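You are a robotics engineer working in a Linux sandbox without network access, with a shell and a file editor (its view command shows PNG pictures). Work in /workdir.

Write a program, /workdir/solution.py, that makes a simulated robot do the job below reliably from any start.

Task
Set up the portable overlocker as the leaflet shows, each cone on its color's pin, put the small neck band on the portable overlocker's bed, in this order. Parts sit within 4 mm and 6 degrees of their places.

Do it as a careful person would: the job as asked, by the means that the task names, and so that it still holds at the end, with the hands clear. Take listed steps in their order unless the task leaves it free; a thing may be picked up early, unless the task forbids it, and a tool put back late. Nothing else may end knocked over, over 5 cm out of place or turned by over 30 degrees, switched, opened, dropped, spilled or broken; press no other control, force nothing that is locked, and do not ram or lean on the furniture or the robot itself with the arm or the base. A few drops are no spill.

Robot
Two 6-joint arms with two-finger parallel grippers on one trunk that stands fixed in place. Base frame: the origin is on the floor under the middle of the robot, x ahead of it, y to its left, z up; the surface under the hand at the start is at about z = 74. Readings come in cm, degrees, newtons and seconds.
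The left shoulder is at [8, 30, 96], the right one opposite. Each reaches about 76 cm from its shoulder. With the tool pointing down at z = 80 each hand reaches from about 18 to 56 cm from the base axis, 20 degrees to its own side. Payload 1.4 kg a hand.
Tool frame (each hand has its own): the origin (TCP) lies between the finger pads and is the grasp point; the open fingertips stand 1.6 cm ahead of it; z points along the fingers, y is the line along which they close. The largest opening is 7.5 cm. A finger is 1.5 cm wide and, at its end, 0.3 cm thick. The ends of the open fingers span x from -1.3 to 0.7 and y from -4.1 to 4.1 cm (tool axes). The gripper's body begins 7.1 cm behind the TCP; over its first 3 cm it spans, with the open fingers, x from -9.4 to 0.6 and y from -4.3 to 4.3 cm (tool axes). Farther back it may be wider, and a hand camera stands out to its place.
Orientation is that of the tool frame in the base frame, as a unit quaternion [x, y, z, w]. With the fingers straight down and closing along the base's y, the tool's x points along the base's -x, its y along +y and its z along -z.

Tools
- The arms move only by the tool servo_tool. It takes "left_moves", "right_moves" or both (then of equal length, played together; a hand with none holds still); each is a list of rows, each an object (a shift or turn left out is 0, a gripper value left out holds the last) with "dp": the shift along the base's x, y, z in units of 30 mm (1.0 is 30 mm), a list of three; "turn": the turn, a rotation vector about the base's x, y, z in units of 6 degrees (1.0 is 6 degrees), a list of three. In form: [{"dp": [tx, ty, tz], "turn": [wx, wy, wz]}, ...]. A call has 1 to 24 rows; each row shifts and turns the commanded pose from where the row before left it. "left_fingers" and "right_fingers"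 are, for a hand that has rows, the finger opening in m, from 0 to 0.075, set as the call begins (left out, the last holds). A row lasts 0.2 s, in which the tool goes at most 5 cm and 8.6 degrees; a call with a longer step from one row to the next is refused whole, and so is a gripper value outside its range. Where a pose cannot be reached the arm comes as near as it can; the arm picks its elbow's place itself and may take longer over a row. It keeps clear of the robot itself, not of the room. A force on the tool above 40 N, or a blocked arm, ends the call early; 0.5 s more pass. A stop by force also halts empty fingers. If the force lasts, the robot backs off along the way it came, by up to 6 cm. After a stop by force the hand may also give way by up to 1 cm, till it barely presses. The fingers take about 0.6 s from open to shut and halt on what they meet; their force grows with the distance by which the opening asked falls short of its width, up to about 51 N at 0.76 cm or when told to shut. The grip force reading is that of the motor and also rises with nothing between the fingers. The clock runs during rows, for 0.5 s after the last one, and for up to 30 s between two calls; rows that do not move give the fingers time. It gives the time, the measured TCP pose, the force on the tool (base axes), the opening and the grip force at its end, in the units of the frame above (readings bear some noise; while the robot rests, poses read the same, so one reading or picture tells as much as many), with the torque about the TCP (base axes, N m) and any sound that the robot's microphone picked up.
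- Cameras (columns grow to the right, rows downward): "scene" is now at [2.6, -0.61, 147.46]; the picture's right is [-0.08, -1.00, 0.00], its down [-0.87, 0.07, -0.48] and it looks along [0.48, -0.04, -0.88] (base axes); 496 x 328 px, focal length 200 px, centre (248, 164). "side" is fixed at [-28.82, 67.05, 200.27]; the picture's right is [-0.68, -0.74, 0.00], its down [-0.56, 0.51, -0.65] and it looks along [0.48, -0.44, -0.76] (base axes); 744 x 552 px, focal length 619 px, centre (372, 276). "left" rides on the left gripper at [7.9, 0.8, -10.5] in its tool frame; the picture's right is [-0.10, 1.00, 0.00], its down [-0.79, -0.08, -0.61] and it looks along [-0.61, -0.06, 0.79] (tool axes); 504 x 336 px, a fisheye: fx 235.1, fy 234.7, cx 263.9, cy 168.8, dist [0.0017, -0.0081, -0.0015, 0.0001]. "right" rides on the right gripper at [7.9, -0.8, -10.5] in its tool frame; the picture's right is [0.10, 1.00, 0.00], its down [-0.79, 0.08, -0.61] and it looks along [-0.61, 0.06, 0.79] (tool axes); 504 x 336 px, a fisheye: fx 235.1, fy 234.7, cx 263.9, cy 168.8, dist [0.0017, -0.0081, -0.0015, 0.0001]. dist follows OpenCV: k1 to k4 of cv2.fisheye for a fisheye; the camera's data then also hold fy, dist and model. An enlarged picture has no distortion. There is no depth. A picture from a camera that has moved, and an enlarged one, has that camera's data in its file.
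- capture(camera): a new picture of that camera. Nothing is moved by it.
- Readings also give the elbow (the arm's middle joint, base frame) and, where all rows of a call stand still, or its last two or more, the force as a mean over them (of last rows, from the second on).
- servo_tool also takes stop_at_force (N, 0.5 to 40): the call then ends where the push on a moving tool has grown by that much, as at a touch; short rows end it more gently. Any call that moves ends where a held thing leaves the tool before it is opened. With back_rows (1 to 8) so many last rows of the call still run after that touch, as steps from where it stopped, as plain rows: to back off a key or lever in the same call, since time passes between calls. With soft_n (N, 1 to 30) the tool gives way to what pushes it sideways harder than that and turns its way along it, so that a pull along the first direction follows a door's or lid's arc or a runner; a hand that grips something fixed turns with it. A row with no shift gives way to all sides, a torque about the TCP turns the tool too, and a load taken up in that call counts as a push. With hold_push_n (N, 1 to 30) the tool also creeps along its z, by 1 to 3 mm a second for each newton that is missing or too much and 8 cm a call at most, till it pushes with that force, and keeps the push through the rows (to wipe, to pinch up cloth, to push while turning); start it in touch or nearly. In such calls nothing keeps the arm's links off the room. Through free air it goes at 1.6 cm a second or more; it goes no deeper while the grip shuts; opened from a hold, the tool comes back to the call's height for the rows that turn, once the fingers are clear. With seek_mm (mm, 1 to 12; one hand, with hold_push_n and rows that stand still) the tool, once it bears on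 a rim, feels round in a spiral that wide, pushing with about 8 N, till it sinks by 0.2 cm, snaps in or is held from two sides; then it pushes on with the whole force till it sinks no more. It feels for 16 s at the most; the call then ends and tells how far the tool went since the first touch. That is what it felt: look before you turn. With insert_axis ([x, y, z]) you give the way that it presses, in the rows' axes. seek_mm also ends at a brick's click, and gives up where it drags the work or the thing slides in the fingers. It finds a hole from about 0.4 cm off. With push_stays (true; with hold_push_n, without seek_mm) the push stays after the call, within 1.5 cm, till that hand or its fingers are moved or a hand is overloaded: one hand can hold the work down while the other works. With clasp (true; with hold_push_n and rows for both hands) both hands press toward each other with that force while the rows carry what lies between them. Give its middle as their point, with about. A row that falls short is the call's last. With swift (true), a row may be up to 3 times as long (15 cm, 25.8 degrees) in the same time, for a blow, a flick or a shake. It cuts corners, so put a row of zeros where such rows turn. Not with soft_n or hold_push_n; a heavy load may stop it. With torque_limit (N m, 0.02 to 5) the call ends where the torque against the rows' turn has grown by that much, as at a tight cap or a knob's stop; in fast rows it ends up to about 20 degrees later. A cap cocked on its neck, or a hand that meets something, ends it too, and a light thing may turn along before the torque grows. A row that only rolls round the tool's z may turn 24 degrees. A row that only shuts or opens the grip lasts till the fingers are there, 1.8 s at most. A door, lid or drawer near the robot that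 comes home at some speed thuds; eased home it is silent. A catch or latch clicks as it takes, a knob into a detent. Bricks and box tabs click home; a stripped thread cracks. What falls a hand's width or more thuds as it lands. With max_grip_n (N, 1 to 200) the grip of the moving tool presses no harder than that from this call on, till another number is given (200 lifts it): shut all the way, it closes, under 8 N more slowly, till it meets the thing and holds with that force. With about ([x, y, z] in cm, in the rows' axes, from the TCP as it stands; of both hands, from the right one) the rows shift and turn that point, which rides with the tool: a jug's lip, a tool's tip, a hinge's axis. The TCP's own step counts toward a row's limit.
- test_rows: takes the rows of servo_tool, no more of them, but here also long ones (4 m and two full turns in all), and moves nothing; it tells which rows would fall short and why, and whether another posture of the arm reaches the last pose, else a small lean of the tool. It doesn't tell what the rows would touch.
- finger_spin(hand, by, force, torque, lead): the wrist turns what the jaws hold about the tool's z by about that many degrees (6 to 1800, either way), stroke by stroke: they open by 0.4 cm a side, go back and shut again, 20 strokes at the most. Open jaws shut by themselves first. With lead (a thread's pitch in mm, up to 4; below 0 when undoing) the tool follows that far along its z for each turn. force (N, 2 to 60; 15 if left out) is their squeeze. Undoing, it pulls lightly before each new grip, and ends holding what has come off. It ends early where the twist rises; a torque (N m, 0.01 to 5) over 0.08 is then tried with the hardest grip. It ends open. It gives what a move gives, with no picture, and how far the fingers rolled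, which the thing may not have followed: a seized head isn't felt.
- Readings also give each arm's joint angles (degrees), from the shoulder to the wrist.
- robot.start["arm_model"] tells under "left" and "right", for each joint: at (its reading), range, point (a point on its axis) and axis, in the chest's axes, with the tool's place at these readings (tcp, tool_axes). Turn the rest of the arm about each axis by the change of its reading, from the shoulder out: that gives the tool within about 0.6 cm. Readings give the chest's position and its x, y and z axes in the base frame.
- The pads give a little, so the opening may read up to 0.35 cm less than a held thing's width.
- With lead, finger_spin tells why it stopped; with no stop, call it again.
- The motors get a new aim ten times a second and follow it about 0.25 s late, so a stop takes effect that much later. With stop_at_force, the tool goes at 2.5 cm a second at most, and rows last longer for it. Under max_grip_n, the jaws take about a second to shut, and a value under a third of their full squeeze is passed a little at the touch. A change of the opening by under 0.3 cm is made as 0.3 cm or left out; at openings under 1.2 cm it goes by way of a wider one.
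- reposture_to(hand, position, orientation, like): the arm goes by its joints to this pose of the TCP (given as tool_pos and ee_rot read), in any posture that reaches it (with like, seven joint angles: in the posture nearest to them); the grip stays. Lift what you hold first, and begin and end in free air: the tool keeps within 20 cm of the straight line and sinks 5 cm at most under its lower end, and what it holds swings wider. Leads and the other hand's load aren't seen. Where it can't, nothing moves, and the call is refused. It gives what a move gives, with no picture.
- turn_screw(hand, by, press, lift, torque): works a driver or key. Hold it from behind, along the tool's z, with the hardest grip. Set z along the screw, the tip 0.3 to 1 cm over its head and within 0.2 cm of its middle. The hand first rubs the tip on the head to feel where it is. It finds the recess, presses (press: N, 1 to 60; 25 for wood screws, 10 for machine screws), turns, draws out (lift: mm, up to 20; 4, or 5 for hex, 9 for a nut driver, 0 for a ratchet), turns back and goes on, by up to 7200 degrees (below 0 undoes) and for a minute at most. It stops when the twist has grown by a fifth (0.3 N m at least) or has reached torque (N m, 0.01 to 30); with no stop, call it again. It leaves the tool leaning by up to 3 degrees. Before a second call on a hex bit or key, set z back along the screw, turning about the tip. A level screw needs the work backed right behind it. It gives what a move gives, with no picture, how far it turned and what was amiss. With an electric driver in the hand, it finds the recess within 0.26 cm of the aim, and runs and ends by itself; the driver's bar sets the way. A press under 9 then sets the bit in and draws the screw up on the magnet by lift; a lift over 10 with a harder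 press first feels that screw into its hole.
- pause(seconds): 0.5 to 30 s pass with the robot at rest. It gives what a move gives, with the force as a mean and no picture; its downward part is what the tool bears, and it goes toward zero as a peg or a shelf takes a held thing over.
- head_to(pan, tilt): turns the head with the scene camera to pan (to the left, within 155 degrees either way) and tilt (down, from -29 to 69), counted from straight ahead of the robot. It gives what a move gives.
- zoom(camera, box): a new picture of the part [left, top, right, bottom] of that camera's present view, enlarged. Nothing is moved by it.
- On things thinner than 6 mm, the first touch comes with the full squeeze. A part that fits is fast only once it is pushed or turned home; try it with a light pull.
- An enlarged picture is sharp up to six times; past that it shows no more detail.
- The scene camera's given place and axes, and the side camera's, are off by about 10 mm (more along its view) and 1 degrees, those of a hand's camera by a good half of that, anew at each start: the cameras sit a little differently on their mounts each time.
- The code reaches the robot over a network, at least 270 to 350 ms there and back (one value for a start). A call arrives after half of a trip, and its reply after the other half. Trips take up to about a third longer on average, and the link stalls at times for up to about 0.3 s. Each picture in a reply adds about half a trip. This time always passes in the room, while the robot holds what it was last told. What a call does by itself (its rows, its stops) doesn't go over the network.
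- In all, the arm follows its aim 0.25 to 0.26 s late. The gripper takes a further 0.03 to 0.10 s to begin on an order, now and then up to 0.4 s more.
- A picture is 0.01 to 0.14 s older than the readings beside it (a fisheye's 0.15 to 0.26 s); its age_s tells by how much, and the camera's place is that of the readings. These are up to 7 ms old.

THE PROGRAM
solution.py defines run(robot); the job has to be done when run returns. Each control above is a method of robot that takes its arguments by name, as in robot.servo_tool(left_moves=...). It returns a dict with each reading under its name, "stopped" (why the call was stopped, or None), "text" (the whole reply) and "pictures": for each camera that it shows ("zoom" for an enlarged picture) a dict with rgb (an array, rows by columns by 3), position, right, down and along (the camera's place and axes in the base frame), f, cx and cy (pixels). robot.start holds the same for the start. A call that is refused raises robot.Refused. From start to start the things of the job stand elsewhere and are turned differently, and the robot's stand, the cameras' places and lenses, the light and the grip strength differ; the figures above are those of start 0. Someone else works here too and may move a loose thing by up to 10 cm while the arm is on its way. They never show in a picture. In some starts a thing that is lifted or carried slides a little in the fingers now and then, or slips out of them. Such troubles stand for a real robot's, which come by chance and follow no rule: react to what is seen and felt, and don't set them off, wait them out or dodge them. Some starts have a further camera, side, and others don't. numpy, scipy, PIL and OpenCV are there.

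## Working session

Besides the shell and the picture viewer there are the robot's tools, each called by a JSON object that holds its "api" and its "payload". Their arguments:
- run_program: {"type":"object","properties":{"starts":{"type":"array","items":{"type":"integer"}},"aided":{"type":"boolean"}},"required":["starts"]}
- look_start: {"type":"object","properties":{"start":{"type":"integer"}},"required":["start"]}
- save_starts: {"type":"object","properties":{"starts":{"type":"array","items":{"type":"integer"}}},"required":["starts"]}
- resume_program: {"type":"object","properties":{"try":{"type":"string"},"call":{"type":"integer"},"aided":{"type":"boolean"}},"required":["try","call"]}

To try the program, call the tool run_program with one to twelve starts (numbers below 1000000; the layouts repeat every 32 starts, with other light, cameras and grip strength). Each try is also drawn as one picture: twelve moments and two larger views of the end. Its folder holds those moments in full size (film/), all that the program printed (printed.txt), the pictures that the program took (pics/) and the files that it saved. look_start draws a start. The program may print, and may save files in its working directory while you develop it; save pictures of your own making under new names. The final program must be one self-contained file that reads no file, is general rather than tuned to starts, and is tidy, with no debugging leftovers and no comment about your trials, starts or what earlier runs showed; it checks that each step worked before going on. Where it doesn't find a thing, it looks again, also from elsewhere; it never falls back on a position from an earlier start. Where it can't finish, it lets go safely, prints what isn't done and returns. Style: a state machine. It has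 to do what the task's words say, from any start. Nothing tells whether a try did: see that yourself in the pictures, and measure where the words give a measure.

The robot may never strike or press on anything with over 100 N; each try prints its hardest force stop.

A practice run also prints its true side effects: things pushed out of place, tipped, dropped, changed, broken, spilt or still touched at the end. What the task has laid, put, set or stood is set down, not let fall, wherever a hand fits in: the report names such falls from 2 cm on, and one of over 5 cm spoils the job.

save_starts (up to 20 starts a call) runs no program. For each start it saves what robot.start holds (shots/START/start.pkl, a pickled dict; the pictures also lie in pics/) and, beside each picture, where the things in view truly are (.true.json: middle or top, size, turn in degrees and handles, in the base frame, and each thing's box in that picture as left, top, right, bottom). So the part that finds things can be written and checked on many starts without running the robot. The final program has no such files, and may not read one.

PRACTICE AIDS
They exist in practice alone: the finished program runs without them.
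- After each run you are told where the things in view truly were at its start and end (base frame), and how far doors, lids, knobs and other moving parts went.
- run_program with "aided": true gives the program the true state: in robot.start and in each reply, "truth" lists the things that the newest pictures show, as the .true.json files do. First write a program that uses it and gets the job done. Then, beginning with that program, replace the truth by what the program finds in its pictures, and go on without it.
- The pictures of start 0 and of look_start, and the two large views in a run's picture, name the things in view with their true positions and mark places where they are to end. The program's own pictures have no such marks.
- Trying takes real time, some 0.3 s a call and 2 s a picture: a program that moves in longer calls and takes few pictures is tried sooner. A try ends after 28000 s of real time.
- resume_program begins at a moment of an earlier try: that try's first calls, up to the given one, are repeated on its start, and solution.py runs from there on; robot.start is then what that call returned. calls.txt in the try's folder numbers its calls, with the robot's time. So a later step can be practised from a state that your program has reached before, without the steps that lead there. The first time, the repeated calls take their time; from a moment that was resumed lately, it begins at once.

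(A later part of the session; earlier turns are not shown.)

View /workdir/tmp/a.png

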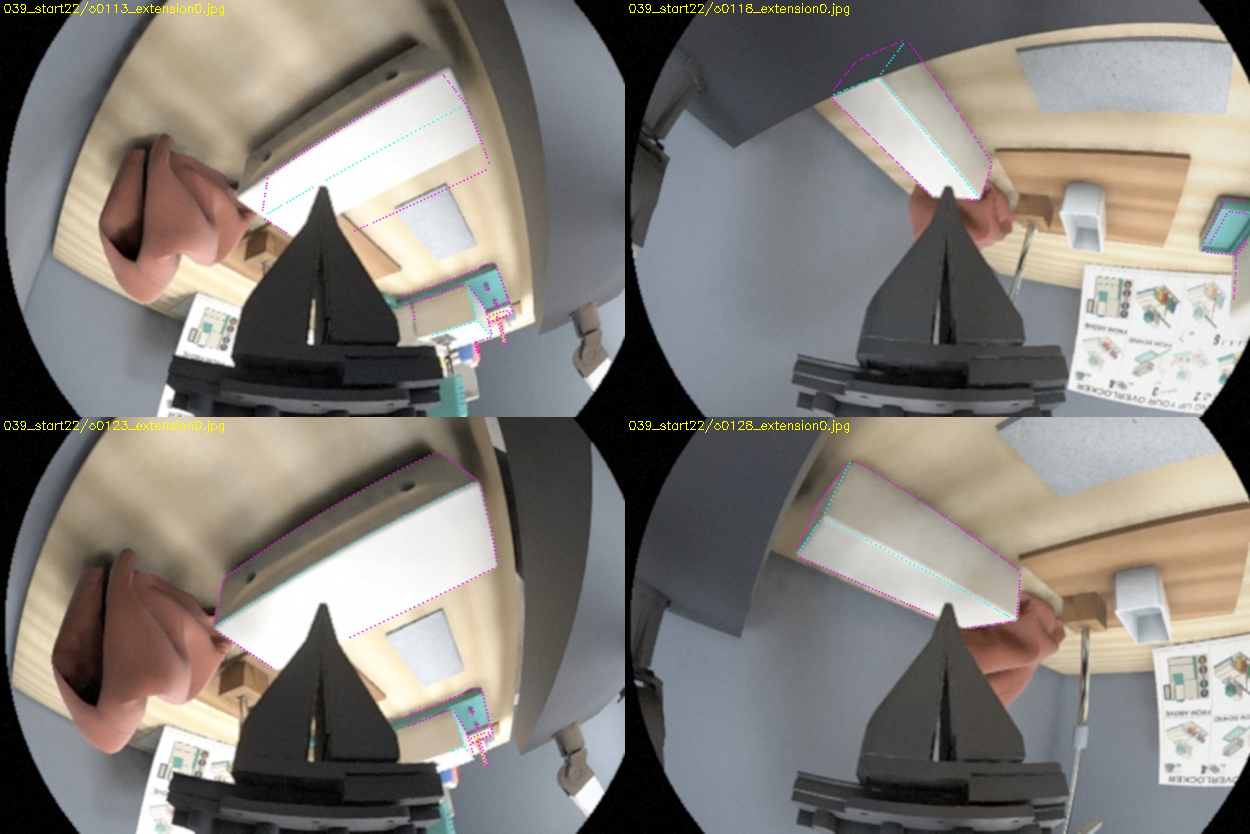

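```bash
cd /workdir && rm -rf runs/030* runs/032_start{1,10,14,15,16,4,5} && find runs -name 'snap*.pkl' -not -path '*038*' -not -path '*032_start12*' -not -path '*034_start17/snap62*' -not -path '*037*' -delete; rm -f runs/038_start22/snap1[1-9]* runs/038_start{3,7}/snap*; find runs -name solution.py -size +1M -delete; du -sh runs; df -h /workdir | tail -1; sed -n 120,175p src/c_vision.py; grep -v learn runs/038_start28/log.txt | awk -F'[][|]' '$2>104' | cut -c1-190 | head -16
```

```text
4.4G	runs
/dev/vda        252G  6.3G   75G   8% /
    def silhouette(self, body, margin=0):
        """A mask of the pixels that the body covers."""
        mask = np.zeros_like(self.free)
        for piece in (piece for shape in body.solids for piece in shape.pieces):
            points = body.pose(piece)
            points = points[self.pose.local(points)[:, 2] > 0.5]
            if len(points) > 2:
                hull = cv2.convexHull((8 * np.clip(self.project(points), -4000, 4000)).round().astype(np.int32))
                cv2.fillConvexPoly(mask, hull, 1, shift=3)
        return cv2.dilate(mask, round_kernel(margin)) > 0


# --------------------------------------------------------------------------- fitting models to pictures

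class Edges:
    """The outline samples of a body that a picture should show."""

    def __init__(self, picture, body, others, pivot):
        eye = picture.pose.p
        rows, colours = body.outline(eye)
        keep = np.flatnonzero(rows[:, 9])
        pixels = picture.project(rows[keep, :3])
        lengths = np.linalg.norm(picture.project(rows[keep, :3] + rows[keep, 3:6]) - pixels, axis=1) * picture.shows(pixels)
        keep = keep[np.diff(np.cumsum(np.r_[0.5, np.minimum(lengths / SAMPLE_SPACING, 1)]).astype(int)) > 0]
        for blocker in [body, *others, *picture.blockers]:
            if len(keep):
                keep = keep[~blocker.hides(rows[keep, :3] + 0.04 * rows[keep, 6:9], eye)]
        self.picture, self.index, self.colours = picture, keep, colours[keep]
        self.points, self.weights, self.crease = rows[keep, :3], np.abs(rows[keep, 9]), rows[keep, 9] < 0
        self.pixels, self.threads = picture.project(self.points), self.colours < len(CONE_COLOURS)
        slopes = np.stack([picture.project(self.points + 0.01 * a) - self.pixels for a in np.eye(3)], -1) / 0.01
        along = unit(np.einsum('nij,nj->ni', slopes, rows[keep, 3:6]))
        across = along[:, ::-1] * [1, -1]
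        self.normals = across * np.where(np.einsum('ni,nij,nj->n', across, slopes, rows[keep, 6:9]) < 0, -1, 1)[:, None]
        turns = np.radians(np.cross((self.points - pivot)[:, None], slopes))
        self.motion = np.concatenate([slopes, turns], -1)
        self.motion_across = np.einsum('ni,nij->nj', self.normals, self.motion)

    def __len__(self):
        return len(self.index)

    def shares(self, pixels, blur=0.0, chosen=None):
        """How much each sample's pixels look like the colour that should lie within it."""
        colours = self.colours if chosen is None else self.colours[chosen]
        result = np.zeros(pixels.shape[:2], np.float32)
        for k in np.unique(colours):
            result[colours == k] = Picture.sample(self.picture.colour(COLOUR_NAMES[k], blur), pixels[colours == k])
        return result

    def contrast(self, twists, width):
        """For each twist of the body: how well its colour lies within the outline and not outside."""
        chosen = np.flatnonzero(~self.crease)
        chosen = chosen[::len(chosen) // 350 + 1]
        if not len(chosen):
            return np.zeros(len(twists))
        pixels = self.pixels[chosen, None] + (self.motion[chosen] @ twists.T).transpose(0, 2, 1)
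[105|214|148] survey M [37.3  17.03 74.  ] -0.5 lost [] heaps 3
[105|214|152] == PLAN bed extension 12.9 right w5.5 [ 26.75 -50.39  81.77] 2.4(t59 h-9) 1.0(t30 h30) via [ 21.83 -43.07  83.6 ] 30/90  
[105|214|152] == APPROACH bed extension
[110|231|157] refit bed extension q0.82 at [ -9.95 -68.22   7.56] t178.4 y-7.1 d0.74/1.0 err [-0.15 -0.33  0.31] true tilt 0 yaw -97.0
[110|231|157] == GRASP bed extension
[114|236|160] refit bed extension q0.43 at [ -9.93 -68.21   7.58] t179.0 y-7.6 d0.03/0.8 err [-0.14 -0.27  0.33] true tilt 0 yaw -97.0
[116|240|161] grip 5.47 of 5.5
[120|244|164] refit bed extension q0.44 at [-10.05 -68.18  10.42] t179.1 y-7.2 d0.11/0.6 err [-0.11 -0.2   0.37] true tilt 1 yaw -97.0
[120|244|165] == CARRY bed extension
[125|263|182] refit bed extension q0.96 at [-15.17 -60.15  12.51] t90.5 y-116.0 d0.11/0.6 err [-0.2  -0.45  0.18] true tilt 90 yaw 120.0
[125|263|182] == SET_DOWN bed extension
[130|270|184] lower F3 from [-2.03  0.01 -0.07] h 0.93 [-0.93  0.02] [-1.  1.  0.]
[132|273|190] !! SETBACK no free way for the right arm
[132|273|190] == RECOVER bed extension
[132|273|197] !! SETBACK no free way for the right arm
[132|273|197] == RECOVER bed extension
```

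```bash
cd /workdir; ls; ls src dev; wc -l src/*; diff -rq src /tmp/src_036; df -h /workdir | tail -1; free -m
```

```text
dev
log.txt
pics
runs
shots
solution.py
src
start0
tmp
dev:
aid.py
arm1.py
arm2.py
ba1.py
ba2.py
bench.py
bias.py
build.py
catch.py
chk.py
dbg.py
ed.py
feas.py
feas2.py
fing1.py
grip0.py
kin0.py
lg
lib.py
mach0.py
mbench.py
mk
mont.py
off.py
pfit.py
pick0.py
reheld.py
replay.py
sm
sv.py
sv2.py
sv3.py
svtest.py
view0.py
x1.py
x10.py
x11.py
x12.py
x13.py
x2.py
x3.py
x4.py
x5.py
x6.py
x7.py
x8.py
x9.py
x_cfg.py
x_drop.py
x_ext.py
x_faces.py

src:
a_math.py
b_shapes.py
c_vision.py
d_models.py
e_arm.py
f_parts.py
g_plan.py
h_survey.py
i_robot.py
j_bench.py
k_skills.py
l_job.py
    99 src/a_math.py
   261 src/b_shapes.py
   314 src/c_vision.py
    80 src/d_models.py
   160 src/e_arm.py
   132 src/f_parts.py
   300 src/g_plan.py
   179 src/h_survey.py
   233 src/i_robot.py
   371 src/j_bench.py
   221 src/k_skills.py
   243 src/l_job.py
  2593 total
Files src/f_parts.py and /tmp/src_036/f_parts.py differ
Files src/h_survey.py and /tmp/src_036/h_survey.py differ
Files src/j_bench.py and /tmp/src_036/j_bench.py differ
Files src/k_skills.py and /tmp/src_036/k_skills.py differ
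Files src/l_job.py and /tmp/src_036/l_job.py differ
/dev/vda        252G  6.3G   75G   8% /
               total        used        free      shared  buff/cache   available
Mem:            3984         365        3230          13         629        3619
Swap:              0           0           0
```

```bash
cd /workdir; diff -ru /tmp/src_036 src | grep -v '^Only' | head -500
```

```text
diff -ru /tmp/src_036/f_parts.py src/f_parts.py
--- /tmp/src_036/f_parts.py	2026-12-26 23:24:48.036676294 +0000
+++ src/f_parts.py	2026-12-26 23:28:20.484019948 +0000
@@ -3,6 +3,7 @@
 # --------------------------------------------------------------------------- how each thing is taken
 
 SHUT = 0.12  # fingers closer than this hold nothing
+BOX_FALLS = (90 * X, 180 * X, 90 * Y)  # on its side, on its top, on its end
 
 
 class Grasp:
@@ -31,28 +32,38 @@
 
     It is known by the shape that shows most of its colour; falls are the turns by which it may lie otherwise than upright.
     A part with a stand cannot stand upright without it; one that is let go with its lean falls upright.
+    A slotted one has nothing but a slot along its underside to tell that from its top.
     """
 
-    def __init__(self, shapes, turns, grasps, lift, squeeze, showy=0, falls=(), lean=None, stand=None, soft=False):
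+    def __init__(self, shapes, turns, grasps, lift, squeeze, showy=0, falls=(), lean=None, stand=None, soft=False, slotted=False):
         self.body, self.grasps, self.lift, self.squeeze = Body(shapes), grasps, lift, squeeze
-        self.round, self.stand, self.soft = turns > 2, stand, soft
+        self.round, self.boxy, self.stand, self.soft, self.slotted = turns > 2, falls is BOX_FALLS, stand, soft, slotted
         self.symmetries = about(2, np.arange(turns) * 360 / turns)
         low, high = self.body.bounds()
         self.middle, self.skin = (low + high) / 2, skin_points(self.body)
         self.showy, self.colour = shapes[showy], shapes[showy].colour.replace('pale', 'white')
         self.mark = (self.showy.low + self.showy.high) / 2
-        self.rests = [self.touching(turn) for turn in (0, *falls)]
-        self.leans = [self.touching(lean)] if lean else []
+        self.rests = [self.touching(turn) for turn in (0 * X, *falls)]
+        self.leans = [self.touching(lean * X)] if lean else []
 
     def touching(self, turn):
-        """The pose in which the part, turned by so much about its x, touches the level zero."""
-        R = spin(turn * X)
+        """The pose in which the part, so turned, touches the level zero."""
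+        R = spin(turn)
         return Pose(-min(self.skin @ R[2]) * Z, R)
 
     def settled(self, pose):
         """How the part lies after it is let go on the table in this pose."""
         return upright(pose(self.middle) * (X + Y) + min(pose(self.skin)[:, 2]) * Z) if 10 < pose.tilt < 60 else pose
 
+    def unspun(self, covariance, pose):
+        """The covariance of a pose without the turn that does not show on a round part."""
+        flat = turned(np.diag([1, 1, 1, 1, 1, 0.01 if self.round else 1]), pose.R)
+        return flat @ covariance @ flat
+
+    def rolled(self, pose, angle):
+        """The pose turned about the part's long middle line."""
+        return pose @ Pose(self.middle, spin(angle * X)) @ Pose(-self.middle)
+
     def turnings(self, rest, step):
         """The distinct orientations of a rest, in steps about the vertical."""
         period = 360 if 1 < rest.tilt < 179 else step if self.round else 180
@@ -76,7 +87,7 @@
 
 def holder_kind():
     grasps = [Grasp(1.75 * Z, aimed(0, tilt), 3.3, lean_cost(tilt, 15), 0.9) for tilt in range(-90, 91, 10)]
-    return Kind(holder_shapes(), 36, grasps, 3.0, 15, 1, falls=(110.6, 180), lean=38)
+    return Kind(holder_shapes(), 36, grasps, 3.0, 15, 1, falls=(110.6 * X, 180 * X), lean=38)
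 
 
 def cone_kind(colour):
@@ -84,14 +95,17 @@
               for height, width, cost in ((7.6, 4.5, 0), (5.2, 4.95, 0.5)) for tilt in range(-80, 91, 10)]
     grasps += [Grasp(height * Z, aimed(0, sign * tilt), width, 1.5 + tilt / 100, 0.9)
                for height, width in ((5.2, 4.95), (3.4, 5.3)) for tilt in range(100, 151, 10) for sign in (1, -1)]
-    return Kind(cone_shapes(colour), 36, grasps, 3.0, 20, falls=(95.5,))
+    return Kind(cone_shapes(colour), 36, grasps, 3.0, 20, falls=(95.5 * X,))
 
 
 def extension_kind():
     grasps = [Grasp((x, 0, 6.2), aimed(0, tilt), 5.5, lean_cost(tilt, 10) + abs(x) / 2, 0.9,
                     (0.6 if tilt >= 0 else -0.45, 0, FINGER_TIP))
               for x in (0, -2) for tilt in range(-40, 51, 10)]
-    return Kind(extension_shapes(), 2, grasps, 3.0, 45)
+    grasps += [Grasp(spot, spin(turn * X) @ aimed(0, tilt), width, 1.5 + lean_cost(tilt, 0) / 2, 0.9, (-0.2, 0, FINGER_TIP))
+               for turn, spot, width in ((90, (0, -0.5, 3.65), 7.3), (180, (0, 0, 2.5), 5.5)) for tilt in range(-60, 61, 10)]
+    grasps += [Grasp((-6, 0, 3.65), aimed(0, tilt), 5.5, 1.5, 0.9) for tilt in range(60, 121, 15)]
+    return Kind(extension_shapes(), 2, grasps, 3.0, 45, falls=BOX_FALLS, slotted=True)
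 
 
 def catcher_kind():
@@ -99,7 +113,8 @@
               for x in (0, -1.5, -3) for y in (-2.12, 2.12) for tilt in range(-40, 61, 10)]
     grasps += [Grasp((x, y, 2.9), aimed(90, tilt), 0.25, lean_cost(tilt, 15) + 0.8 + abs(y) / 2, 0.7)
                for x in (-5.37, 5.37) for y in (0, -0.5) for tilt in range(-40, 51, 5)]
-    return Kind(catcher_shapes(), 2, grasps, 3.0, 30)
+    grasps += [Grasp((0, 0, 1.6), aimed(0, 180 + tilt), 4.5, 1.5 + lean_cost(tilt, 0) / 2, 0.9) for tilt in range(-60, 61, 10)]
+    return Kind(catcher_shapes(), 2, grasps, 3.0, 30, falls=BOX_FALLS)
 
 
 def tree_kind():
diff -ru /tmp/src_036/h_survey.py src/h_survey.py
--- /tmp/src_036/h_survey.py	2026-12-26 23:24:48.036770154 +0000
+++ src/h_survey.py	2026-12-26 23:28:20.482142766 +0000
@@ -93,18 +93,13 @@
     return fit.quality * float(ramp(fill, 0.15, 0.6) * ramp(whole, 0, 0.6))
 
 
-def resting_doubt(kind, pose, shift, turn, tilt):
-    """The covariance of a part that lies on the table or a board."""
-    doubt = spread((shift, shift, 0.4), (tilt, tilt, turn))
-    flat = turned(np.diag([1, 1, 1, 1, 1, 0.01 if kind.round else 1]), pose.R)
-    return flat @ doubt @ flat
-
-
-def sight(picture, kind, pose, others, shift=0.5):
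-    """The likeness and pose of a part that is expected near this pose."""
-    tilt = 5 if kind.round else 1
-    fit = fit_pose(kind.body.at(pose), [picture], resting_doubt(kind, pose, shift, 4, tilt), others, pose(kind.middle))
-    return likeness(picture, kind, fit, others) * (1.0 if pose.tilt < 45 else 0.85 ** (len(kind.rests) - 1)), fit.pose
+def sight(picture, kind, pose, others):
+    """The likeness and pose of a part that is expected to rest near this pose."""
+    tilt = 5 if kind.round or pose.tilt > 45 else 1
+    doubt = kind.unspun(spread((0.5, 0.5, 0.4), (tilt, tilt, 4)), pose)
+    fit = fit_pose(kind.body.at(pose), [picture], doubt, others, pose(kind.middle))
+    odds = 1.0 if pose.tilt < 45 else 0.85 ** (len(kind.rests) - 1) if kind.round else 0.92
+    return odds * likeness(picture, kind, fit, others), fit.pose
 
 
 def changes(picture, before):
diff -ru /tmp/src_036/j_bench.py src/j_bench.py
--- /tmp/src_036/j_bench.py	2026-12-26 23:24:48.037301874 +0000
+++ src/j_bench.py	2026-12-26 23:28:29.471414336 +0000
@@ -8,13 +8,23 @@
 FIELD = [(x, y, z) for x, z in ((17, TABLE_TOP), (80, TABLE_TOP), (66, TABLE_TOP + 29)) for y in (-80, 80)]
 
 
+def other_sides(point, places):
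+    """A taste for near viewpoints that show the point aslant, and from other sides than these places do."""
+    def taste(joints, eyes):
+        views = unit(eyes - point)
+        alike = sum(ramp(views @ unit(place - point), 0.6, 0.95) for place in places)
+        return 6 * alike + 2 * ramp(views[:, 2], 0.6, 0.95) + np.linalg.norm(eyes - point, axis=1) / 12
+    return taste
+
+
 class Part:
     """A thing of the job: loose, in an arm's hand at its grip, or in its seat on the machine."""
 
     def __init__(self, name, kind):
         self.name, self.kind, self.pose = name, kind, None
         self.arm = self.grasp = self.grip = self.seat = None
-        self.score, self.seen_close, self.last_pose, self.handled = 0.0, False, None, False
+        self.score, self.seen_close, self.last_pose = 0.0, False, None
+        self.handled = self.ambiguous = False
 
     def lose(self):
         self.last_pose = self.pose or self.last_pose
@@ -164,8 +174,9 @@
             picture.pose = self.machine.pose @ fit.pose.inv() @ picture.pose
         return picture
 
-    def unexplained(self, picture):
-        return ~np.any([picture.silhouette(body, 3) for body in [self.machine, *self.things(), *picture.blockers]], axis=0)
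+    def unexplained(self, picture, without=None):
+        known = [self.machine, *self.things(without), *picture.blockers]
+        return ~np.any([picture.silhouette(body, 3) for body in known], axis=0)
 
     def locate_lost(self, picture, changed=False):
         """Searches what is unexplained or changed in the picture for the parts whose places are not known."""
@@ -178,7 +189,7 @@
                 taken += [place for other, place in self.mistakes if other is kind and score < SURE]
                 if lost and score > 0.33 and all(norm(pose(kind.middle) - place) > 3 for place in taken):
                     part = lost.pop()
-                    part.pose, part.score, part.seen_close = pose, score, False
+                    part.pose, part.score, part.seen_close, part.ambiguous = pose, score, False, kind.boxy and part.handled
                     if kind.stand and pose.tilt < 10 and pose.p[2] < TABLE_TOP + 2:
                         self.block = Body(kind.stand, pose)
 
@@ -249,6 +260,46 @@
                 return True
         return False
 
+    def examine(self, part):
+        """Finds from several sides how a fallen box lies, since one view of it may deceive."""
+        kind, spot, others = part.kind, part.middle, [self.machine, *self.things(part)]
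+        pictures, guesses = [self.head_look(spot)], [part.pose]
+        for _ in range(2):
+            taste = other_sides(spot, [picture.pose.p for picture in pictures])
+            picture = self.look_at(part.pose(kind.skin[:12]), (30, 42), taste, part)
+            if picture:
+                pictures.append(picture)
+                found = sightings(picture, kind, self.table, self.unexplained(picture, part), others, 2, True)
+                guesses += [pose for _, pose in found if norm(pose(kind.middle) - spot) < 15][:3]
+
+        def fitted(pose):
+            pose = fit_pose(kind.body.at(pose), pictures, spread(1.2, 6), others, pose(kind.middle)).pose
+            fits = (fit_pose(kind.body.at(pose), [picture], spread(0.4, 1), others, pose(kind.middle)) for picture in pictures)
+            return np.mean([fit.quality for fit in fits]), pose
+
+        pose = max(map(fitted, guesses), key=lambda result: result[0])[1]
+        quality, part.pose = max((fitted(kind.rolled(pose, angle)) for angle in range(0, 360, 90)), key=lambda result: result[0])
+        if quality < 0.4:
+            self.doubt_place(part)
+            raise Setback('the %s cannot be made out' % part.name)
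+        if kind.slotted:
+            self.find_underside(part)
+        part.ambiguous, part.score = False, 0.0
+
+    def find_underside(self, part):
+        """Looks at the top or the underside of a slotted part, and turns its pose over if that is the other one."""
+        x, y = np.meshgrid(np.linspace(-5, 5, 21), np.linspace(-1.8, 1.8, 19))
+        axis, faces = part.pose.R[:, 2], [part.pose(np.dstack([x, y, 0 * x + z])) for z in (0, 2 * part.kind.middle[2])]
+        picture = self.look_at(np.vstack([face[::9, ::10] for face in faces]).reshape(-1, 3), (22, 38),
+                               lambda joints, eyes: -8 * np.abs(unit(eyes - part.middle) @ axis), part)
+        picture = picture or self.head_look(part.middle)
+        from_top = (picture.pose.p - part.middle) @ axis > 0
+        shade = np.median(Picture.sample(picture.value, picture.project(faces[int(from_top)])), axis=1)
+        ripple = np.ptp(shade - np.polyval(np.polyfit(y[:, 0], shade, 2), y[:, 0])) / shade.mean()
+        if (ripple > 0.04) == from_top:
+            part.pose = part.kind.rolled(part.pose, 180)
+        return ripple, shade, picture
+
     def calibrate(self, arm):
         """Finds the camera's mount and colour cast, then the arm's errors, from a few views of the machine."""
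         marks = self.machine.pose([(x, 0, PLATE_TOP + 1) for x in (-12.2, -5.2, 5.2)] + [(-7, y, BED_TOP + 1) for y in (-10, -22)])
@@ -278,10 +329,7 @@
 
     def refit(self, part, pictures, covariance, search=True, widen=False):
         """Fits a part to the pictures, if asked with wider doubt while the fit is poor; tells how well its outline agreed."""
-        if part.kind.round:
-            flat = turned(np.diag([1, 1, 1, 1, 1, 0.01]), part.pose.R)
-            covariance = flat @ covariance @ flat
-        others = [self.machine, *self.things(part)]
+        covariance, others = part.kind.unspun(covariance, part.pose), [self.machine, *self.things(part)]
         fit = fit_pose(part.body, pictures, covariance, others, part.middle, search, True)
         for width, poor in ((3, 0.65), (7, 0.45)):
             if widen and fit.quality < poor:
@@ -296,14 +344,16 @@
 
     def table_stops(self, part):
         """Poses in which the part may be put down on bare table near where it is."""
-        (points, room), kind, chosen = self.spots, part.kind, []
-        needed = np.hypot(*np.sort(np.ptp(kind.skin, axis=0))[1:] / 2) + 1.5
-        distance = np.linalg.norm(points - part.middle, axis=1) + 3 * np.abs(points[:, 0] - 35)
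-        for point in points[np.argsort(distance)][room[np.argsort(distance)] > needed]:
-            if len(chosen) < 4 and all(norm(point - other) > 7 for other in chosen):
-                chosen.append(point)
-        return [Pose(point + rest.p - R @ kind.middle * [1, 1, 0], R)
-                for point in chosen for rest in kind.rests + kind.leans for R in kind.turnings(rest, 30) if not kind.stand]
+        (points, room), kind, stops = self.spots, part.kind, []
+        order = np.argsort(np.linalg.norm(points - part.middle, axis=1) + 3 * np.abs(points[:, 0] - 35))
+        for rest in kind.rests + kind.leans if kind.round or part.pose.tilt > 45 else kind.rests[:1]:
+            sizes, chosen = np.ptp(rest(kind.skin), axis=0), []
+            needed = norm(np.sort(sizes)[1:] if kind.round else sizes[:2]) / 2 + 1.5
+            for point in points[order][room[order] > needed]:
+                if len(chosen) < 4 and all(norm(point - other) > 7 for other in chosen):
+                    chosen.append(point)
+            stops += [Pose(point + rest.p - R @ kind.middle * (X + Y), R) for point in chosen for R in kind.turnings(rest, 30)]
+        return [] if kind.stand else stops
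 
     def air_stops(self, part):
         """Poses in free air between the arms, where one may hand the part to the other."""
diff -ru /tmp/src_036/k_skills.py src/k_skills.py
--- /tmp/src_036/k_skills.py	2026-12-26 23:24:48.037268164 +0000
+++ src/k_skills.py	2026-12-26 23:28:20.485626039 +0000
@@ -97,20 +97,13 @@
 
     def watcher(self, part, point):
         """A way to find the held part's foot near the point from two sides, with the other hand's camera."""
-        arm, postures, bearings = self.rig.other(part.arm), [], []
-        marks = point + np.outer([0.3, 1.2, 2.2], Z)
-
-        def taste(joints, eyes):
-            views = unit(eyes - point)
-            alike = sum(ramp(views @ bearing, 0.6, 0.95) for bearing in bearings)
-            return 6 * alike + 2 * ramp(views[:, 2], 0.6, 0.95) + np.linalg.norm(eyes - point, axis=1) / 12
-
+        arm, postures, places = self.rig.other(part.arm), [], []
         for _ in range(2):
-            joints = self.viewpoint(arm, marks, (14, 34), taste, part)
+            joints = self.viewpoint(arm, point + np.outer([0.3, 1.2, 2.2], Z), (14, 34), other_sides(point, places), part)
             if joints is not None:
                 p, R = arm.true_poses(Posture(arm.side, joints))
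                 postures.append(joints)
-                bearings.append(unit(Pose(p[0], R[0])(arm.mount.p) - point))
+                places.append(Pose(p[0], R[0])(arm.mount.p))
         if not postures:
             return lambda: self.see_held(part)
 
diff -ru /tmp/src_036/l_job.py src/l_job.py
--- /tmp/src_036/l_job.py	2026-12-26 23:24:48.037286304 +0000
+++ src/l_job.py	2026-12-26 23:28:20.487820950 +0000
@@ -28,8 +28,8 @@
         [Step('neck band', band_kind(), upright((-11, -17, BED_TOP), 90), 3.0)]]
 
 
-State = Enum('State', 'START SURVEY CALIBRATE PLAN SEARCH APPROACH GRASP CARRY SEAT SET_DOWN HAND_OVER CHECK '
-                      'RECOVER PUT_AWAY GIVE_UP END')
+State = Enum('State', 'START SURVEY CALIBRATE EXAMINE PLAN SEARCH APPROACH GRASP CARRY SEAT SET_DOWN HAND_OVER '
+                      'CHECK RECOVER PUT_AWAY GIVE_UP END')
 SETBACKS_A_STEP = 10
 
 
@@ -90,6 +90,9 @@
     def plan(self):
         """Chooses the next step of the present stage, a part for it, and the first leg of its way."""
         hands = self.hands
+        for self.part in hands.parts:
+            if self.part.pose and self.part.ambiguous and not self.held:
+                return State.EXAMINE
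         steps = next(todo for stage in self.stages for todo in [[step for step in stage if not step.part]] if todo)
         busy = [self.held] if self.held else [part for part in hands.parts if part.seen_close and part.pose and not part.seat]
         for hands.heaps_yield, self.step in product((False, True), steps):
@@ -116,6 +119,10 @@
             raise Setback('the %s is nowhere to be seen' % self.part.name)
         return State.PLAN
 
+    def examine(self):
+        self.hands.examine(self.part)
+        return State.SURVEY
+
     def approach(self):
         hands, part, leg = self.hands, self.part, self.leg
         hands.park(hands.rig.other(leg.arm))
@@ -166,7 +173,8 @@
     def set_down(self):
         self.hands.put_down(self.part, self.leg.target)
         self.hands.let_go(self.part, self.leg.arm, self.leg.place.way)
-        self.part.lose()
+        if not self.part.kind.boxy:
+            self.part.lose()
         return State.SURVEY
 
     def hand_over(self):
```

```bash
cd /workdir; cp -r /tmp/src_036 tmp/src_036; cat src/l_job.py src/k_skills.py
```

```text
# --------------------------------------------------------------------------- the job

class Step:
    """A part of this kind goes to its seat, a pose in the machine's frame.

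    It meets its guide mouth above the seat, and is let go at most drop above the seat.
    A witness helps where the hand's own camera cannot tell well enough where the part is.
    """

    def __init__(self, name, kind, seat, mouth, drop=0.0, witness=None):
        self.name, self.kind, self.seat = name, kind, seat
        self.mouth, self.drop, self.witness = mouth, drop, witness
        self.rise = mouth - drop + 1.8  # so far over where it is let go, the part is clear of its guide
        self.part, self.setbacks = None, 0


def leaflet():
    """The stages of the job in their order; within a stage the order is free."""
    holder = holder_kind()
    return [
        [Step('bed extension', extension_kind(), upright((-13.1, -17, BASE_TOP), 90), 1.4, 1.4, Witness.HEAD)],
        [Step('trim catcher', catcher_kind(), Pose((9.74, -29.74, 1.2)), 1.05, witness=Witness.HEAD)],
        [Step('cone holder', holder, Pose((x, 0, PLATE_TOP)), 7.5) for x in PINS.values()],
        [Step(colour + ' cone', cone_kind(colour), Pose((x, 0, 3.9)), 7.1) for colour, x in PINS.items()],
        [Step('thread tree', tree_kind(), Pose((0, 0, PLATE_TOP)), 3.2, witness=Witness.HAND)],
        [Step('neck band', band_kind(), upright((-11, -17, BED_TOP), 90), 3.0)]]


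State = Enum('State', 'START SURVEY CALIBRATE EXAMINE PLAN SEARCH APPROACH GRASP CARRY SEAT SET_DOWN HAND_OVER '
                      'CHECK RECOVER PUT_AWAY GIVE_UP END')
SETBACKS_A_STEP = 10


class Job:
    """The state machine; each state has a method that does its work and returns the next state."""

    def __init__(self, robot):
        self.robot, self.stages = robot, leaflet()
        self.steps = [step for stage in self.stages for step in stage]
        self.hands = Hands(robot, [Part(step.name, step.kind) for step in self.steps])
        self.arms = self.hands.rig.arms
        self.step, self.part, self.leg, self.hold = self.steps[0], None, None, None
        self.setbacks_in_hand = 0

    def run(self):
        state = State.START
        while state is not State.END:
            try:
                state = getattr(self, state.name.lower())()
            except (Setback, self.robot.Refused) as trouble:
                print('setback:', trouble)
                self.step.setbacks += 1
                state = State.RECOVER if self.step.setbacks < SETBACKS_A_STEP + 5 else State.END
        undone = [step.name for step in self.steps if not step.part]
        print('not done: ' + ', '.join(undone) if undone else 'all done')

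    @property
    def goal(self):
        return self.hands.machine.pose @ self.step.seat

    @property
    def held(self):
        return next((part for part in self.hands.parts if part.arm), None)

    def start(self):
        for arm in self.arms:
            self.hands.unfold(arm)
        return State.SURVEY

    def survey(self):
        if not self.hands.machine:
            pan, tilt = HEAD_POSES[self.step.setbacks % len(HEAD_POSES)]
            self.hands.rig.call('head_to', pan=pan, tilt=tilt)
        for arm in self.arms:
            self.hands.park(arm)
        self.hands.survey()
        if all(step.part for step in self.steps):
            return State.END
        return State.PLAN if all(arm.calibrated for arm in self.arms) else State.CALIBRATE

    def calibrate(self):
        for arm in self.arms[::-1]:
            if not arm.calibrated:
                self.hands.calibrate(arm)
                self.hands.park(arm)
        return State.PLAN

    def plan(self):
        """Chooses the next step of the present stage, a part for it, and the first leg of its way."""
        hands = self.hands
        for self.part in hands.parts:
            if self.part.pose and self.part.ambiguous and not self.held:
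                return State.EXAMINE
        steps = next(todo for stage in self.stages for todo in [[step for step in stage if not step.part]] if todo)
        busy = [self.held] if self.held else [part for part in hands.parts if part.seen_close and part.pose and not part.seat]
        for hands.heaps_yield, self.step in product((False, True), steps):
            parts = [part for part in busy or hands.parts if part.kind is self.step.kind and part.pose and not part.seat]
            for self.part in sorted(parts, key=lambda part: -part.pose.p[0]):
                self.leg = self.planner().plan(hands.table_stops(self.part), hands.air_stops(self.part))
                if self.leg:
                    return State.CARRY if self.part.arm else State.APPROACH
        for self.step, self.part in product(steps, hands.parts):
            if self.part.kind is self.step.kind and not self.part.pose and not busy:
                return State.SEARCH
        self.step = steps[0]
        raise Setback('no way to bring the %s to its place' % self.step.name)

    def planner(self):
        part, step = self.part, self.step
        held = part.arm and Hold(part.arm, part.grasp.at(part.grip.inv()), None, 0.0)
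        return Planner(self.arms, part.kind, part.pose, self.goal.shifted(step.drop * Z), step.rise,
                       self.hands.scenery(part), held)

    def search(self):
        if not self.hands.search(self.part):
            self.step.setbacks += 3
            raise Setback('the %s is nowhere to be seen' % self.part.name)
        return State.PLAN

    def examine(self):
        self.hands.examine(self.part)
        return State.SURVEY

    def approach(self):
        hands, part, leg = self.hands, self.part, self.leg
        hands.park(hands.rig.other(leg.arm))
        self.hold = part.pose.inv() @ leg.pick.tool
        as_planned = hands.approach(part, leg.arm, leg.grasp, leg.pick)
        return State.CHECK if part.sits_at(self.goal) else State.GRASP if as_planned else State.PLAN

    def grasp(self):
        hands, part, leg = self.hands, self.part, self.leg
        hands.close_in(part, leg.arm, self.hold, leg.pick.way)
        hands.grip(part, leg.arm, leg.grasp, self.hold)
        self.setbacks_in_hand = 0
        hands.lift(part, part.kind.lift)
        hands.see_held(part, search=True)
        return State.CARRY

    def carry(self):
        hands, part, leg = self.hands, self.part, self.leg
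        hands.park(hands.rig.other(leg.arm))
        rise = self.step.rise if leg.final else 0 if leg.taker else part.kind.lift
        hands.go(leg.arm, hands.tool_for(part, leg.target.shifted(rise * Z), leg.place.tool))
        hands.see_held(part, search=True)
        if leg.final:
            return State.SEAT
        self.step.setbacks += 1
        return State.HAND_OVER if leg.taker else State.SET_DOWN

    def seat(self):
        hands, part = self.hands, self.part
        if part.kind.soft:
            hands.put_down(part, self.goal)
        else:
            hands.insert(part, self.step, self.goal)
        if self.step.drop:
            hands.drop_in(part, self.goal)
        hands.let_go(part, self.leg.arm, self.leg.place.way)
        return State.CHECK

    def check(self):
        """Looks whether the part is in its place; one that is not will be taken anew."""
        hands, part = self.hands, self.part
        part.seen_close, part.score = False, 0.0
        if not (hands.check_cloth(part, self.leg.arm) if part.kind.soft else hands.check_seat(part, self.leg.arm, self.goal)):
            raise Setback('the %s is not in its place' % part.name)
        self.step.part, part.seat, part.pose = part, self.step.seat, self.goal
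        return State.SURVEY

    def set_down(self):
        self.hands.put_down(self.part, self.leg.target)
        self.hands.let_go(self.part, self.leg.arm, self.leg.place.way)
        if not self.part.kind.boxy:
            self.part.lose()
        return State.SURVEY

    def hand_over(self):
        hands, part, giver, taker = self.hands, self.part, self.leg.arm, self.leg.taker
        hold, opening = self.leg.target.inv() @ taker.site.tool, part.grasp.opening
        if not part.kind.round and (part.pose.R.T @ self.leg.target.R)[0, 0] < 0:
            hold = Pose(R=spin(180 * Z)) @ hold
        part.seen_close = False
        hands.approach(part, taker.arm, taker.grasp, taker.site)
        hands.close_in(part, taker.arm, hold, taker.site.way)
        hands.grip(part, taker.arm, taker.grasp, hold)
        giver.fingers(opening)
        giver.exit, taker.arm.exit = giver.tool.shifted(self.leg.place.way), None
        hands.withdraw(giver)
        hands.see_held(part, search=True)
        hands.park(giver)
        return State.PLAN

    def recover(self):
        """Takes stock after a setback: a part that fell is lost, and one that keeps making trouble is put away."""
        if self.held and self.held.arm.opening < SHUT:
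            self.held.lose()
        for arm in sorted(self.arms, key=lambda arm: self.hands.load(arm) is not None):
            self.hands.withdraw(arm)
        if self.leg:
            self.leg.grasp.cost += 0.3
        self.setbacks_in_hand += 1
        spent = self.step.setbacks >= SETBACKS_A_STEP
        if self.held and (spent or self.setbacks_in_hand > 1) and self.step.setbacks < SETBACKS_A_STEP + 2:
            return State.PUT_AWAY
        return State.GIVE_UP if spent else State.SURVEY

    def put_away(self):
        """Sets the held part down on the table, or back into its stand, so that it can be taken anew."""
        hands, part = self.hands, self.held
        self.part = part
        hands.park(hands.rig.other(part.arm))
        in_stand = [hands.block.pose] if part.kind.stand else []
        for stop in in_stand + sorted(hands.table_stops(part), key=lambda stop: stop.tilt // 10):
            planner = self.planner()
            site = best_site(part.arm, part.kind, planner.held.grasp, stop, part.kind.lift,
                             [body for body in planner.obstacles if body is not hands.block or stop not in in_stand])
            if site:
                hands.go(part.arm, site.tool.shifted(part.kind.lift * Z))
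                if stop in in_stand:
                    hands.insert(part, self.step, stop)
                else:
                    hands.put_down(part, stop)
                hands.let_go(part, part.arm, site.way)
                part.lose()
                return State.RECOVER
        raise Setback('no place to put the %s down' % part.name)

    def give_up(self):
        """Lowers what is still held till it rests, lets go, and takes the arms away."""
        part = self.held
        if part:
            part.arm.creep(min(part.pose(part.kind.skin)[:, 2]) - TABLE_TOP, 2)
            self.hands.let_go(part, part.arm, APPROACH * unit(Z - part.arm.tool.R[:, 2]))
        for arm in self.arms:
            self.hands.park(arm)
        return State.END


def run(robot):
    Job(robot).run()


# --------------------------------------------------------------------------- the skills

RETRY_SHIFTS = 0.14 * np.array([0 * X, 0 * X, -X, Y, X, -Y, -2.2 * X, 2.2 * X])
Witness = Enum('Witness', 'HEAD HAND')  # who looks on from a second side: the scene camera or the other hand's


class Hands(Bench):
    """What the arms can do with the parts."""

    def find_close(self, part, arm, doubt, search):
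        if self.refit(part, [self.hand_look(arm)], doubt, search) < (0.26 if part.kind.soft else 0.42):
            if not part.arm:
                self.doubt_place(part)
            raise Setback('the %s is not where it was' % part.name)

    def approach(self, part, arm, grasp, site):
        """Brings the open hand before the part and finds the part from there; tells if it lies as planned."""
        arm.fingers(grasp.opening, max_grip_n=200)
        self.go(arm, site.tool.shifted(site.way))
        before, tilt = part.pose, 7 if part.kind.round else 1.5
        self.find_close(part, arm, spread(0.3, 2) if part.seen_close else spread((0.6, 0.6, 0.4), (tilt, tilt, 3)), True)
        as_planned = norm(part.middle - before(part.kind.middle)) < 1.2 and norm(before.twist_to(part.pose)[3:]) < 7
        as_planned, part.seen_close = as_planned or part.seen_close, True
        return as_planned

    def close_in(self, part, arm, hold, way):
        """Brings the open hand by sight to its hold, a pose in the part's frame."""
        arm.exit = arm.tool
        if not arm.settle((part.pose @ hold).shifted(0.38 * way)):
            raise Setback('the hand did not get to the %s' % part.name)
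        self.find_close(part, arm, spread(0.2, 1.5), False)
        tool = part.pose @ hold
        if part.kind.soft:
            tool = tool.shifted(0.6 * Z)
        if not arm.settle(tool):
            raise Setback('the hand met something at the %s' % part.name)

    def grip(self, part, arm, grasp, hold):
        """Shuts the fingers on the part, which is then this arm's load; cloth is gathered along the table."""
        if part.kind.soft:
            arm.creep(2.5, 3)
            arm.send([STILL] * 5, 0, hold_push_n=3, insert_axis=[0, 0, -1], max_grip_n=part.kind.squeeze)
            part.pose = (arm.tool @ hold.inv()).shifted(0.5 * Z)
        else:
            arm.fingers(0, max_grip_n=part.kind.squeeze)
        if not grasp.holds(arm.opening):
            arm.fingers(grasp.opening)
            raise Setback('the grasp missed the %s' % part.name)
        centring = (hold.inv()(part.kind.middle) - arm.tool.local(part.middle))[1] * Y
        part.arm, part.grasp, part.grip, part.handled = arm, grasp, (arm.tool.inv() @ part.pose).shifted(centring), True
        part.ride()

    def release(self, part):
        part.arm.fingers(part.grasp.opening)
        part.arm = part.grasp = part.grip = None

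    def lift(self, part, height):
        arm = part.arm
        stopped = arm.glide(arm.tool.shifted(height * Z), 0.8)['stopped']
        part.ride()
        if stopped:
            self.release(part)
            raise Setback('the %s did not come up' % part.name)
        arm.exit = None

    def let_go(self, part, arm, way):
        """Opens the hand, if it still holds the part, and draws it back."""
        if part.arm:
            self.release(part)
        arm.exit = arm.tool.shifted(way)
        self.withdraw(arm)

    def withdraw(self, arm):
        """Takes the hand out of close quarters, if it is in any."""
        target, arm.exit = arm.exit, None
        stopped = target and arm.glide(target, 1.2)['stopped']
        if self.load(arm):
            self.load(arm).ride()
        if stopped:
            raise Setback('the %s hand met something as it drew back' % arm.name)

    def see_held(self, part, search=False, from_head=False):
        """Finds with the hand's own camera, and the scene camera if asked, how the part lies in it; cloth is only felt."""
        arm = part.arm
        if arm.opening < SHUT or part.kind.soft and not part.grasp.holds(arm.opening):
            raise Setback('the %s has slipped out' % part.name)
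        pictures = [self.hand_look(arm)]
        if part.kind.soft:
            return
        if from_head:
            pictures.append(self.head_look(part.middle))
        doubt = turned(spread((0.25, 0.08, 0.25), (1.5, 3, 1.5)), arm.tool.R)
        if self.refit(part, pictures, doubt, search, widen=True) < 0.38:
            raise Setback('the %s is not in the hand as it was' % part.name)

    def watcher(self, part, point):
        """A way to find the held part's foot near the point from two sides, with the other hand's camera."""
        arm, postures, places = self.rig.other(part.arm), [], []
        for _ in range(2):
            joints = self.viewpoint(arm, point + np.outer([0.3, 1.2, 2.2], Z), (14, 34), other_sides(point, places), part)
            if joints is not None:
                p, R = arm.true_poses(Posture(arm.side, joints))
                postures.append(joints)
                places.append(Pose(p[0], R[0])(arm.mount.p))
        if not postures:
            return lambda: self.see_held(part)

        def watch():
            pictures = []
            for joints in sorted(postures, key=lambda posture: travel(posture, arm.joints)):
                if travel(joints, arm.joints) > 1.5:
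                    self.travel_to(arm, joints)
                picture = self.hand_look(arm)
                pictures += [picture, arm.close_up(picture, point + 1.5 * Z, 60)]
            pictures += [self.head_look(point + 8 * Z), self.head_look(part.mark)]
            if self.refit(part, pictures, spread((0.45, 0.45, 0.2), 2.5)) < 0.3:
                raise Setback('the %s is not in the hand as it was' % part.name)

        return watch

    @staticmethod
    def tool_for(part, goal, near):
        """The tool pose, close to near in its turn, that puts the held part at the goal."""
        now = near.R @ part.grip.R
        if part.kind.round:
            R = spin_onto(now[:, 2], goal.R[:, 2]) @ now
        else:
            R = max(goal.R @ part.kind.symmetries, key=lambda option: np.trace(option.T @ now))
        return Pose(goal.p, R) @ part.grip.inv()

    def line_up(self, part, goal):
        """Takes the held part to the goal in short steps; as long as the joints keep sliding, they steer it finely."""
        arm, height = part.arm, part.pose.p[2] - goal.p[2]
        for left in np.linspace(height, 0, int(np.clip(height / 0.28, 1, 4)) + 1)[1:]:
            miss = (part.pose.p - goal.p) * (X + Y)
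            target = goal.shifted(left * Z + unit(miss) * min(0.4 * norm(miss), 0.08))
            tool = self.tool_for(part, target, arm.tool)
            if norm(arm.tool.twist_to(tool)[3:]) > 15:
                raise Setback('the %s has turned in the hand' % part.name)
            stopped = arm.glide(tool, stop_at_force=GUARD)['stopped']
            part.ride()
            if stopped or norm(part.pose.p - target.p) > 1.5:
                raise Setback('the %s did not get over its place' % part.name)

    def lower(self, part, goal, push, least):
        """Lowers the held part till it rests or is at the least height over the goal; tells its height."""
        arm = part.arm
        arm.exit = arm.exit or arm.tool
        arm.creep(part.pose.p[2] - goal.p[2] - least, push)
        part.ride()
        return part.pose.p[2] - goal.p[2]

    def put_down(self, part, goal):
        """Lowers the held part onto a level top."""
        self.line_up(part, goal.shifted(2 * Z))
        if self.lower(part, goal, 3, -2.5) > 1.7:
            raise Setback('the %s meets something on its way down' % part.name)

    def insert(self, part, step, goal):
        """Lines the held part up over its guide and lowers it to its seat; where it meets the rim, it tries again."""
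        arm, mouth = part.arm, goal.shifted(step.mouth * Z)
        if step.witness is Witness.HAND:
            look = self.watcher(part, mouth.p)
        else:
            look = partial(self.see_held, part, from_head=step.witness is Witness.HEAD)
        sight_line = upright(0 * Z, heading(part.pose.p - arm.tool(arm.mount.p)))
        for attempt, shift in enumerate(sight_line(RETRY_SHIFTS)):
            if attempt or step.witness:
                look()
            for _ in range(3):
                self.line_up(part, mouth.shifted(shift + 1.2 * Z))
                look()
                if norm((part.pose.p - mouth.p - shift)[:2]) < 0.4 and part.pose.tilt < 2.5:
                    break
            self.line_up(part, mouth.shifted(shift + 0.3 * Z))
            height = self.lower(part, goal, 3, step.mouth - 2)
            for push in (6, 11):
                if step.drop + 0.3 < height < step.mouth - 0.9:
                    height = self.lower(part, goal, push, -0.6)
            if height < max(step.drop + 0.42, min(step.mouth - 1.5, 1.8)):
                return
            self.lift(part, step.drop + step.rise - height)
        raise Setback('the %s does not go in' % part.name)

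    def drop_in(self, part, goal):
        """Opens the hand over the seat; a part that stays up on its guide is gripped again before it can topple."""
        arm, grasp = part.arm, part.grasp
        self.release(part)
        part.pose = Pose((part.pose.p + goal.p) / 2, part.pose.R)
        quality = self.refit(part, [self.hand_look(arm), self.head_look(part.middle)], spread((0.3, 0.3, 0.7), (3, 3, 1)))
        if quality > 0.5 and part.pose.p[2] > goal.p[2] + 0.8:
            self.grip(part, arm, grasp, part.pose.inv() @ arm.tool)
            raise Setback('the %s has not dropped into its seat' % part.name)

    def check_seat(self, part, arm, goal):
        """Whether the part is seen to sit at the goal; in doubt it is looked at again from elsewhere."""
        picture, seen = self.hand_look(arm), False
        for width in (1, 2, 4):
            if picture:
                doubt = width ** 2 * spread((0.25, 0.25, 0.4), 2)
                seen = self.refit(part, [picture, self.head_look(part.mark)], doubt) > 0.52
            if seen and part.sits_at(goal):
                return True
            picture = width < 4 and self.look_at(part.pose(part.kind.skin[:12]), (20, 36), without=part)
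        if not seen:
            part.lose()
        return False

    def check_cloth(self, part, arm):
        """Whether the cloth lies on the bed, where it makes a patch of its size that is darker than the white top."""
        self.park(arm)
        x, y = np.meshgrid(np.arange(-15.5, -4.4, 0.25), np.arange(-26, -7.9, 0.25))
        points = self.machine.pose(np.dstack([x, y, 0 * x + BED_TOP + 0.2]))
        picture = self.head_look(points.mean((0, 1)))
        shade = Picture.sample(picture.value, picture.project(points))
        area = (shade < 0.86 * np.percentile(shade, 90)).sum() * 0.25 ** 2
        if area < 0.68 * np.prod(np.ptp(part.kind.skin, axis=0)[:2]):
            part.lose()
        return part.pose is not None
```

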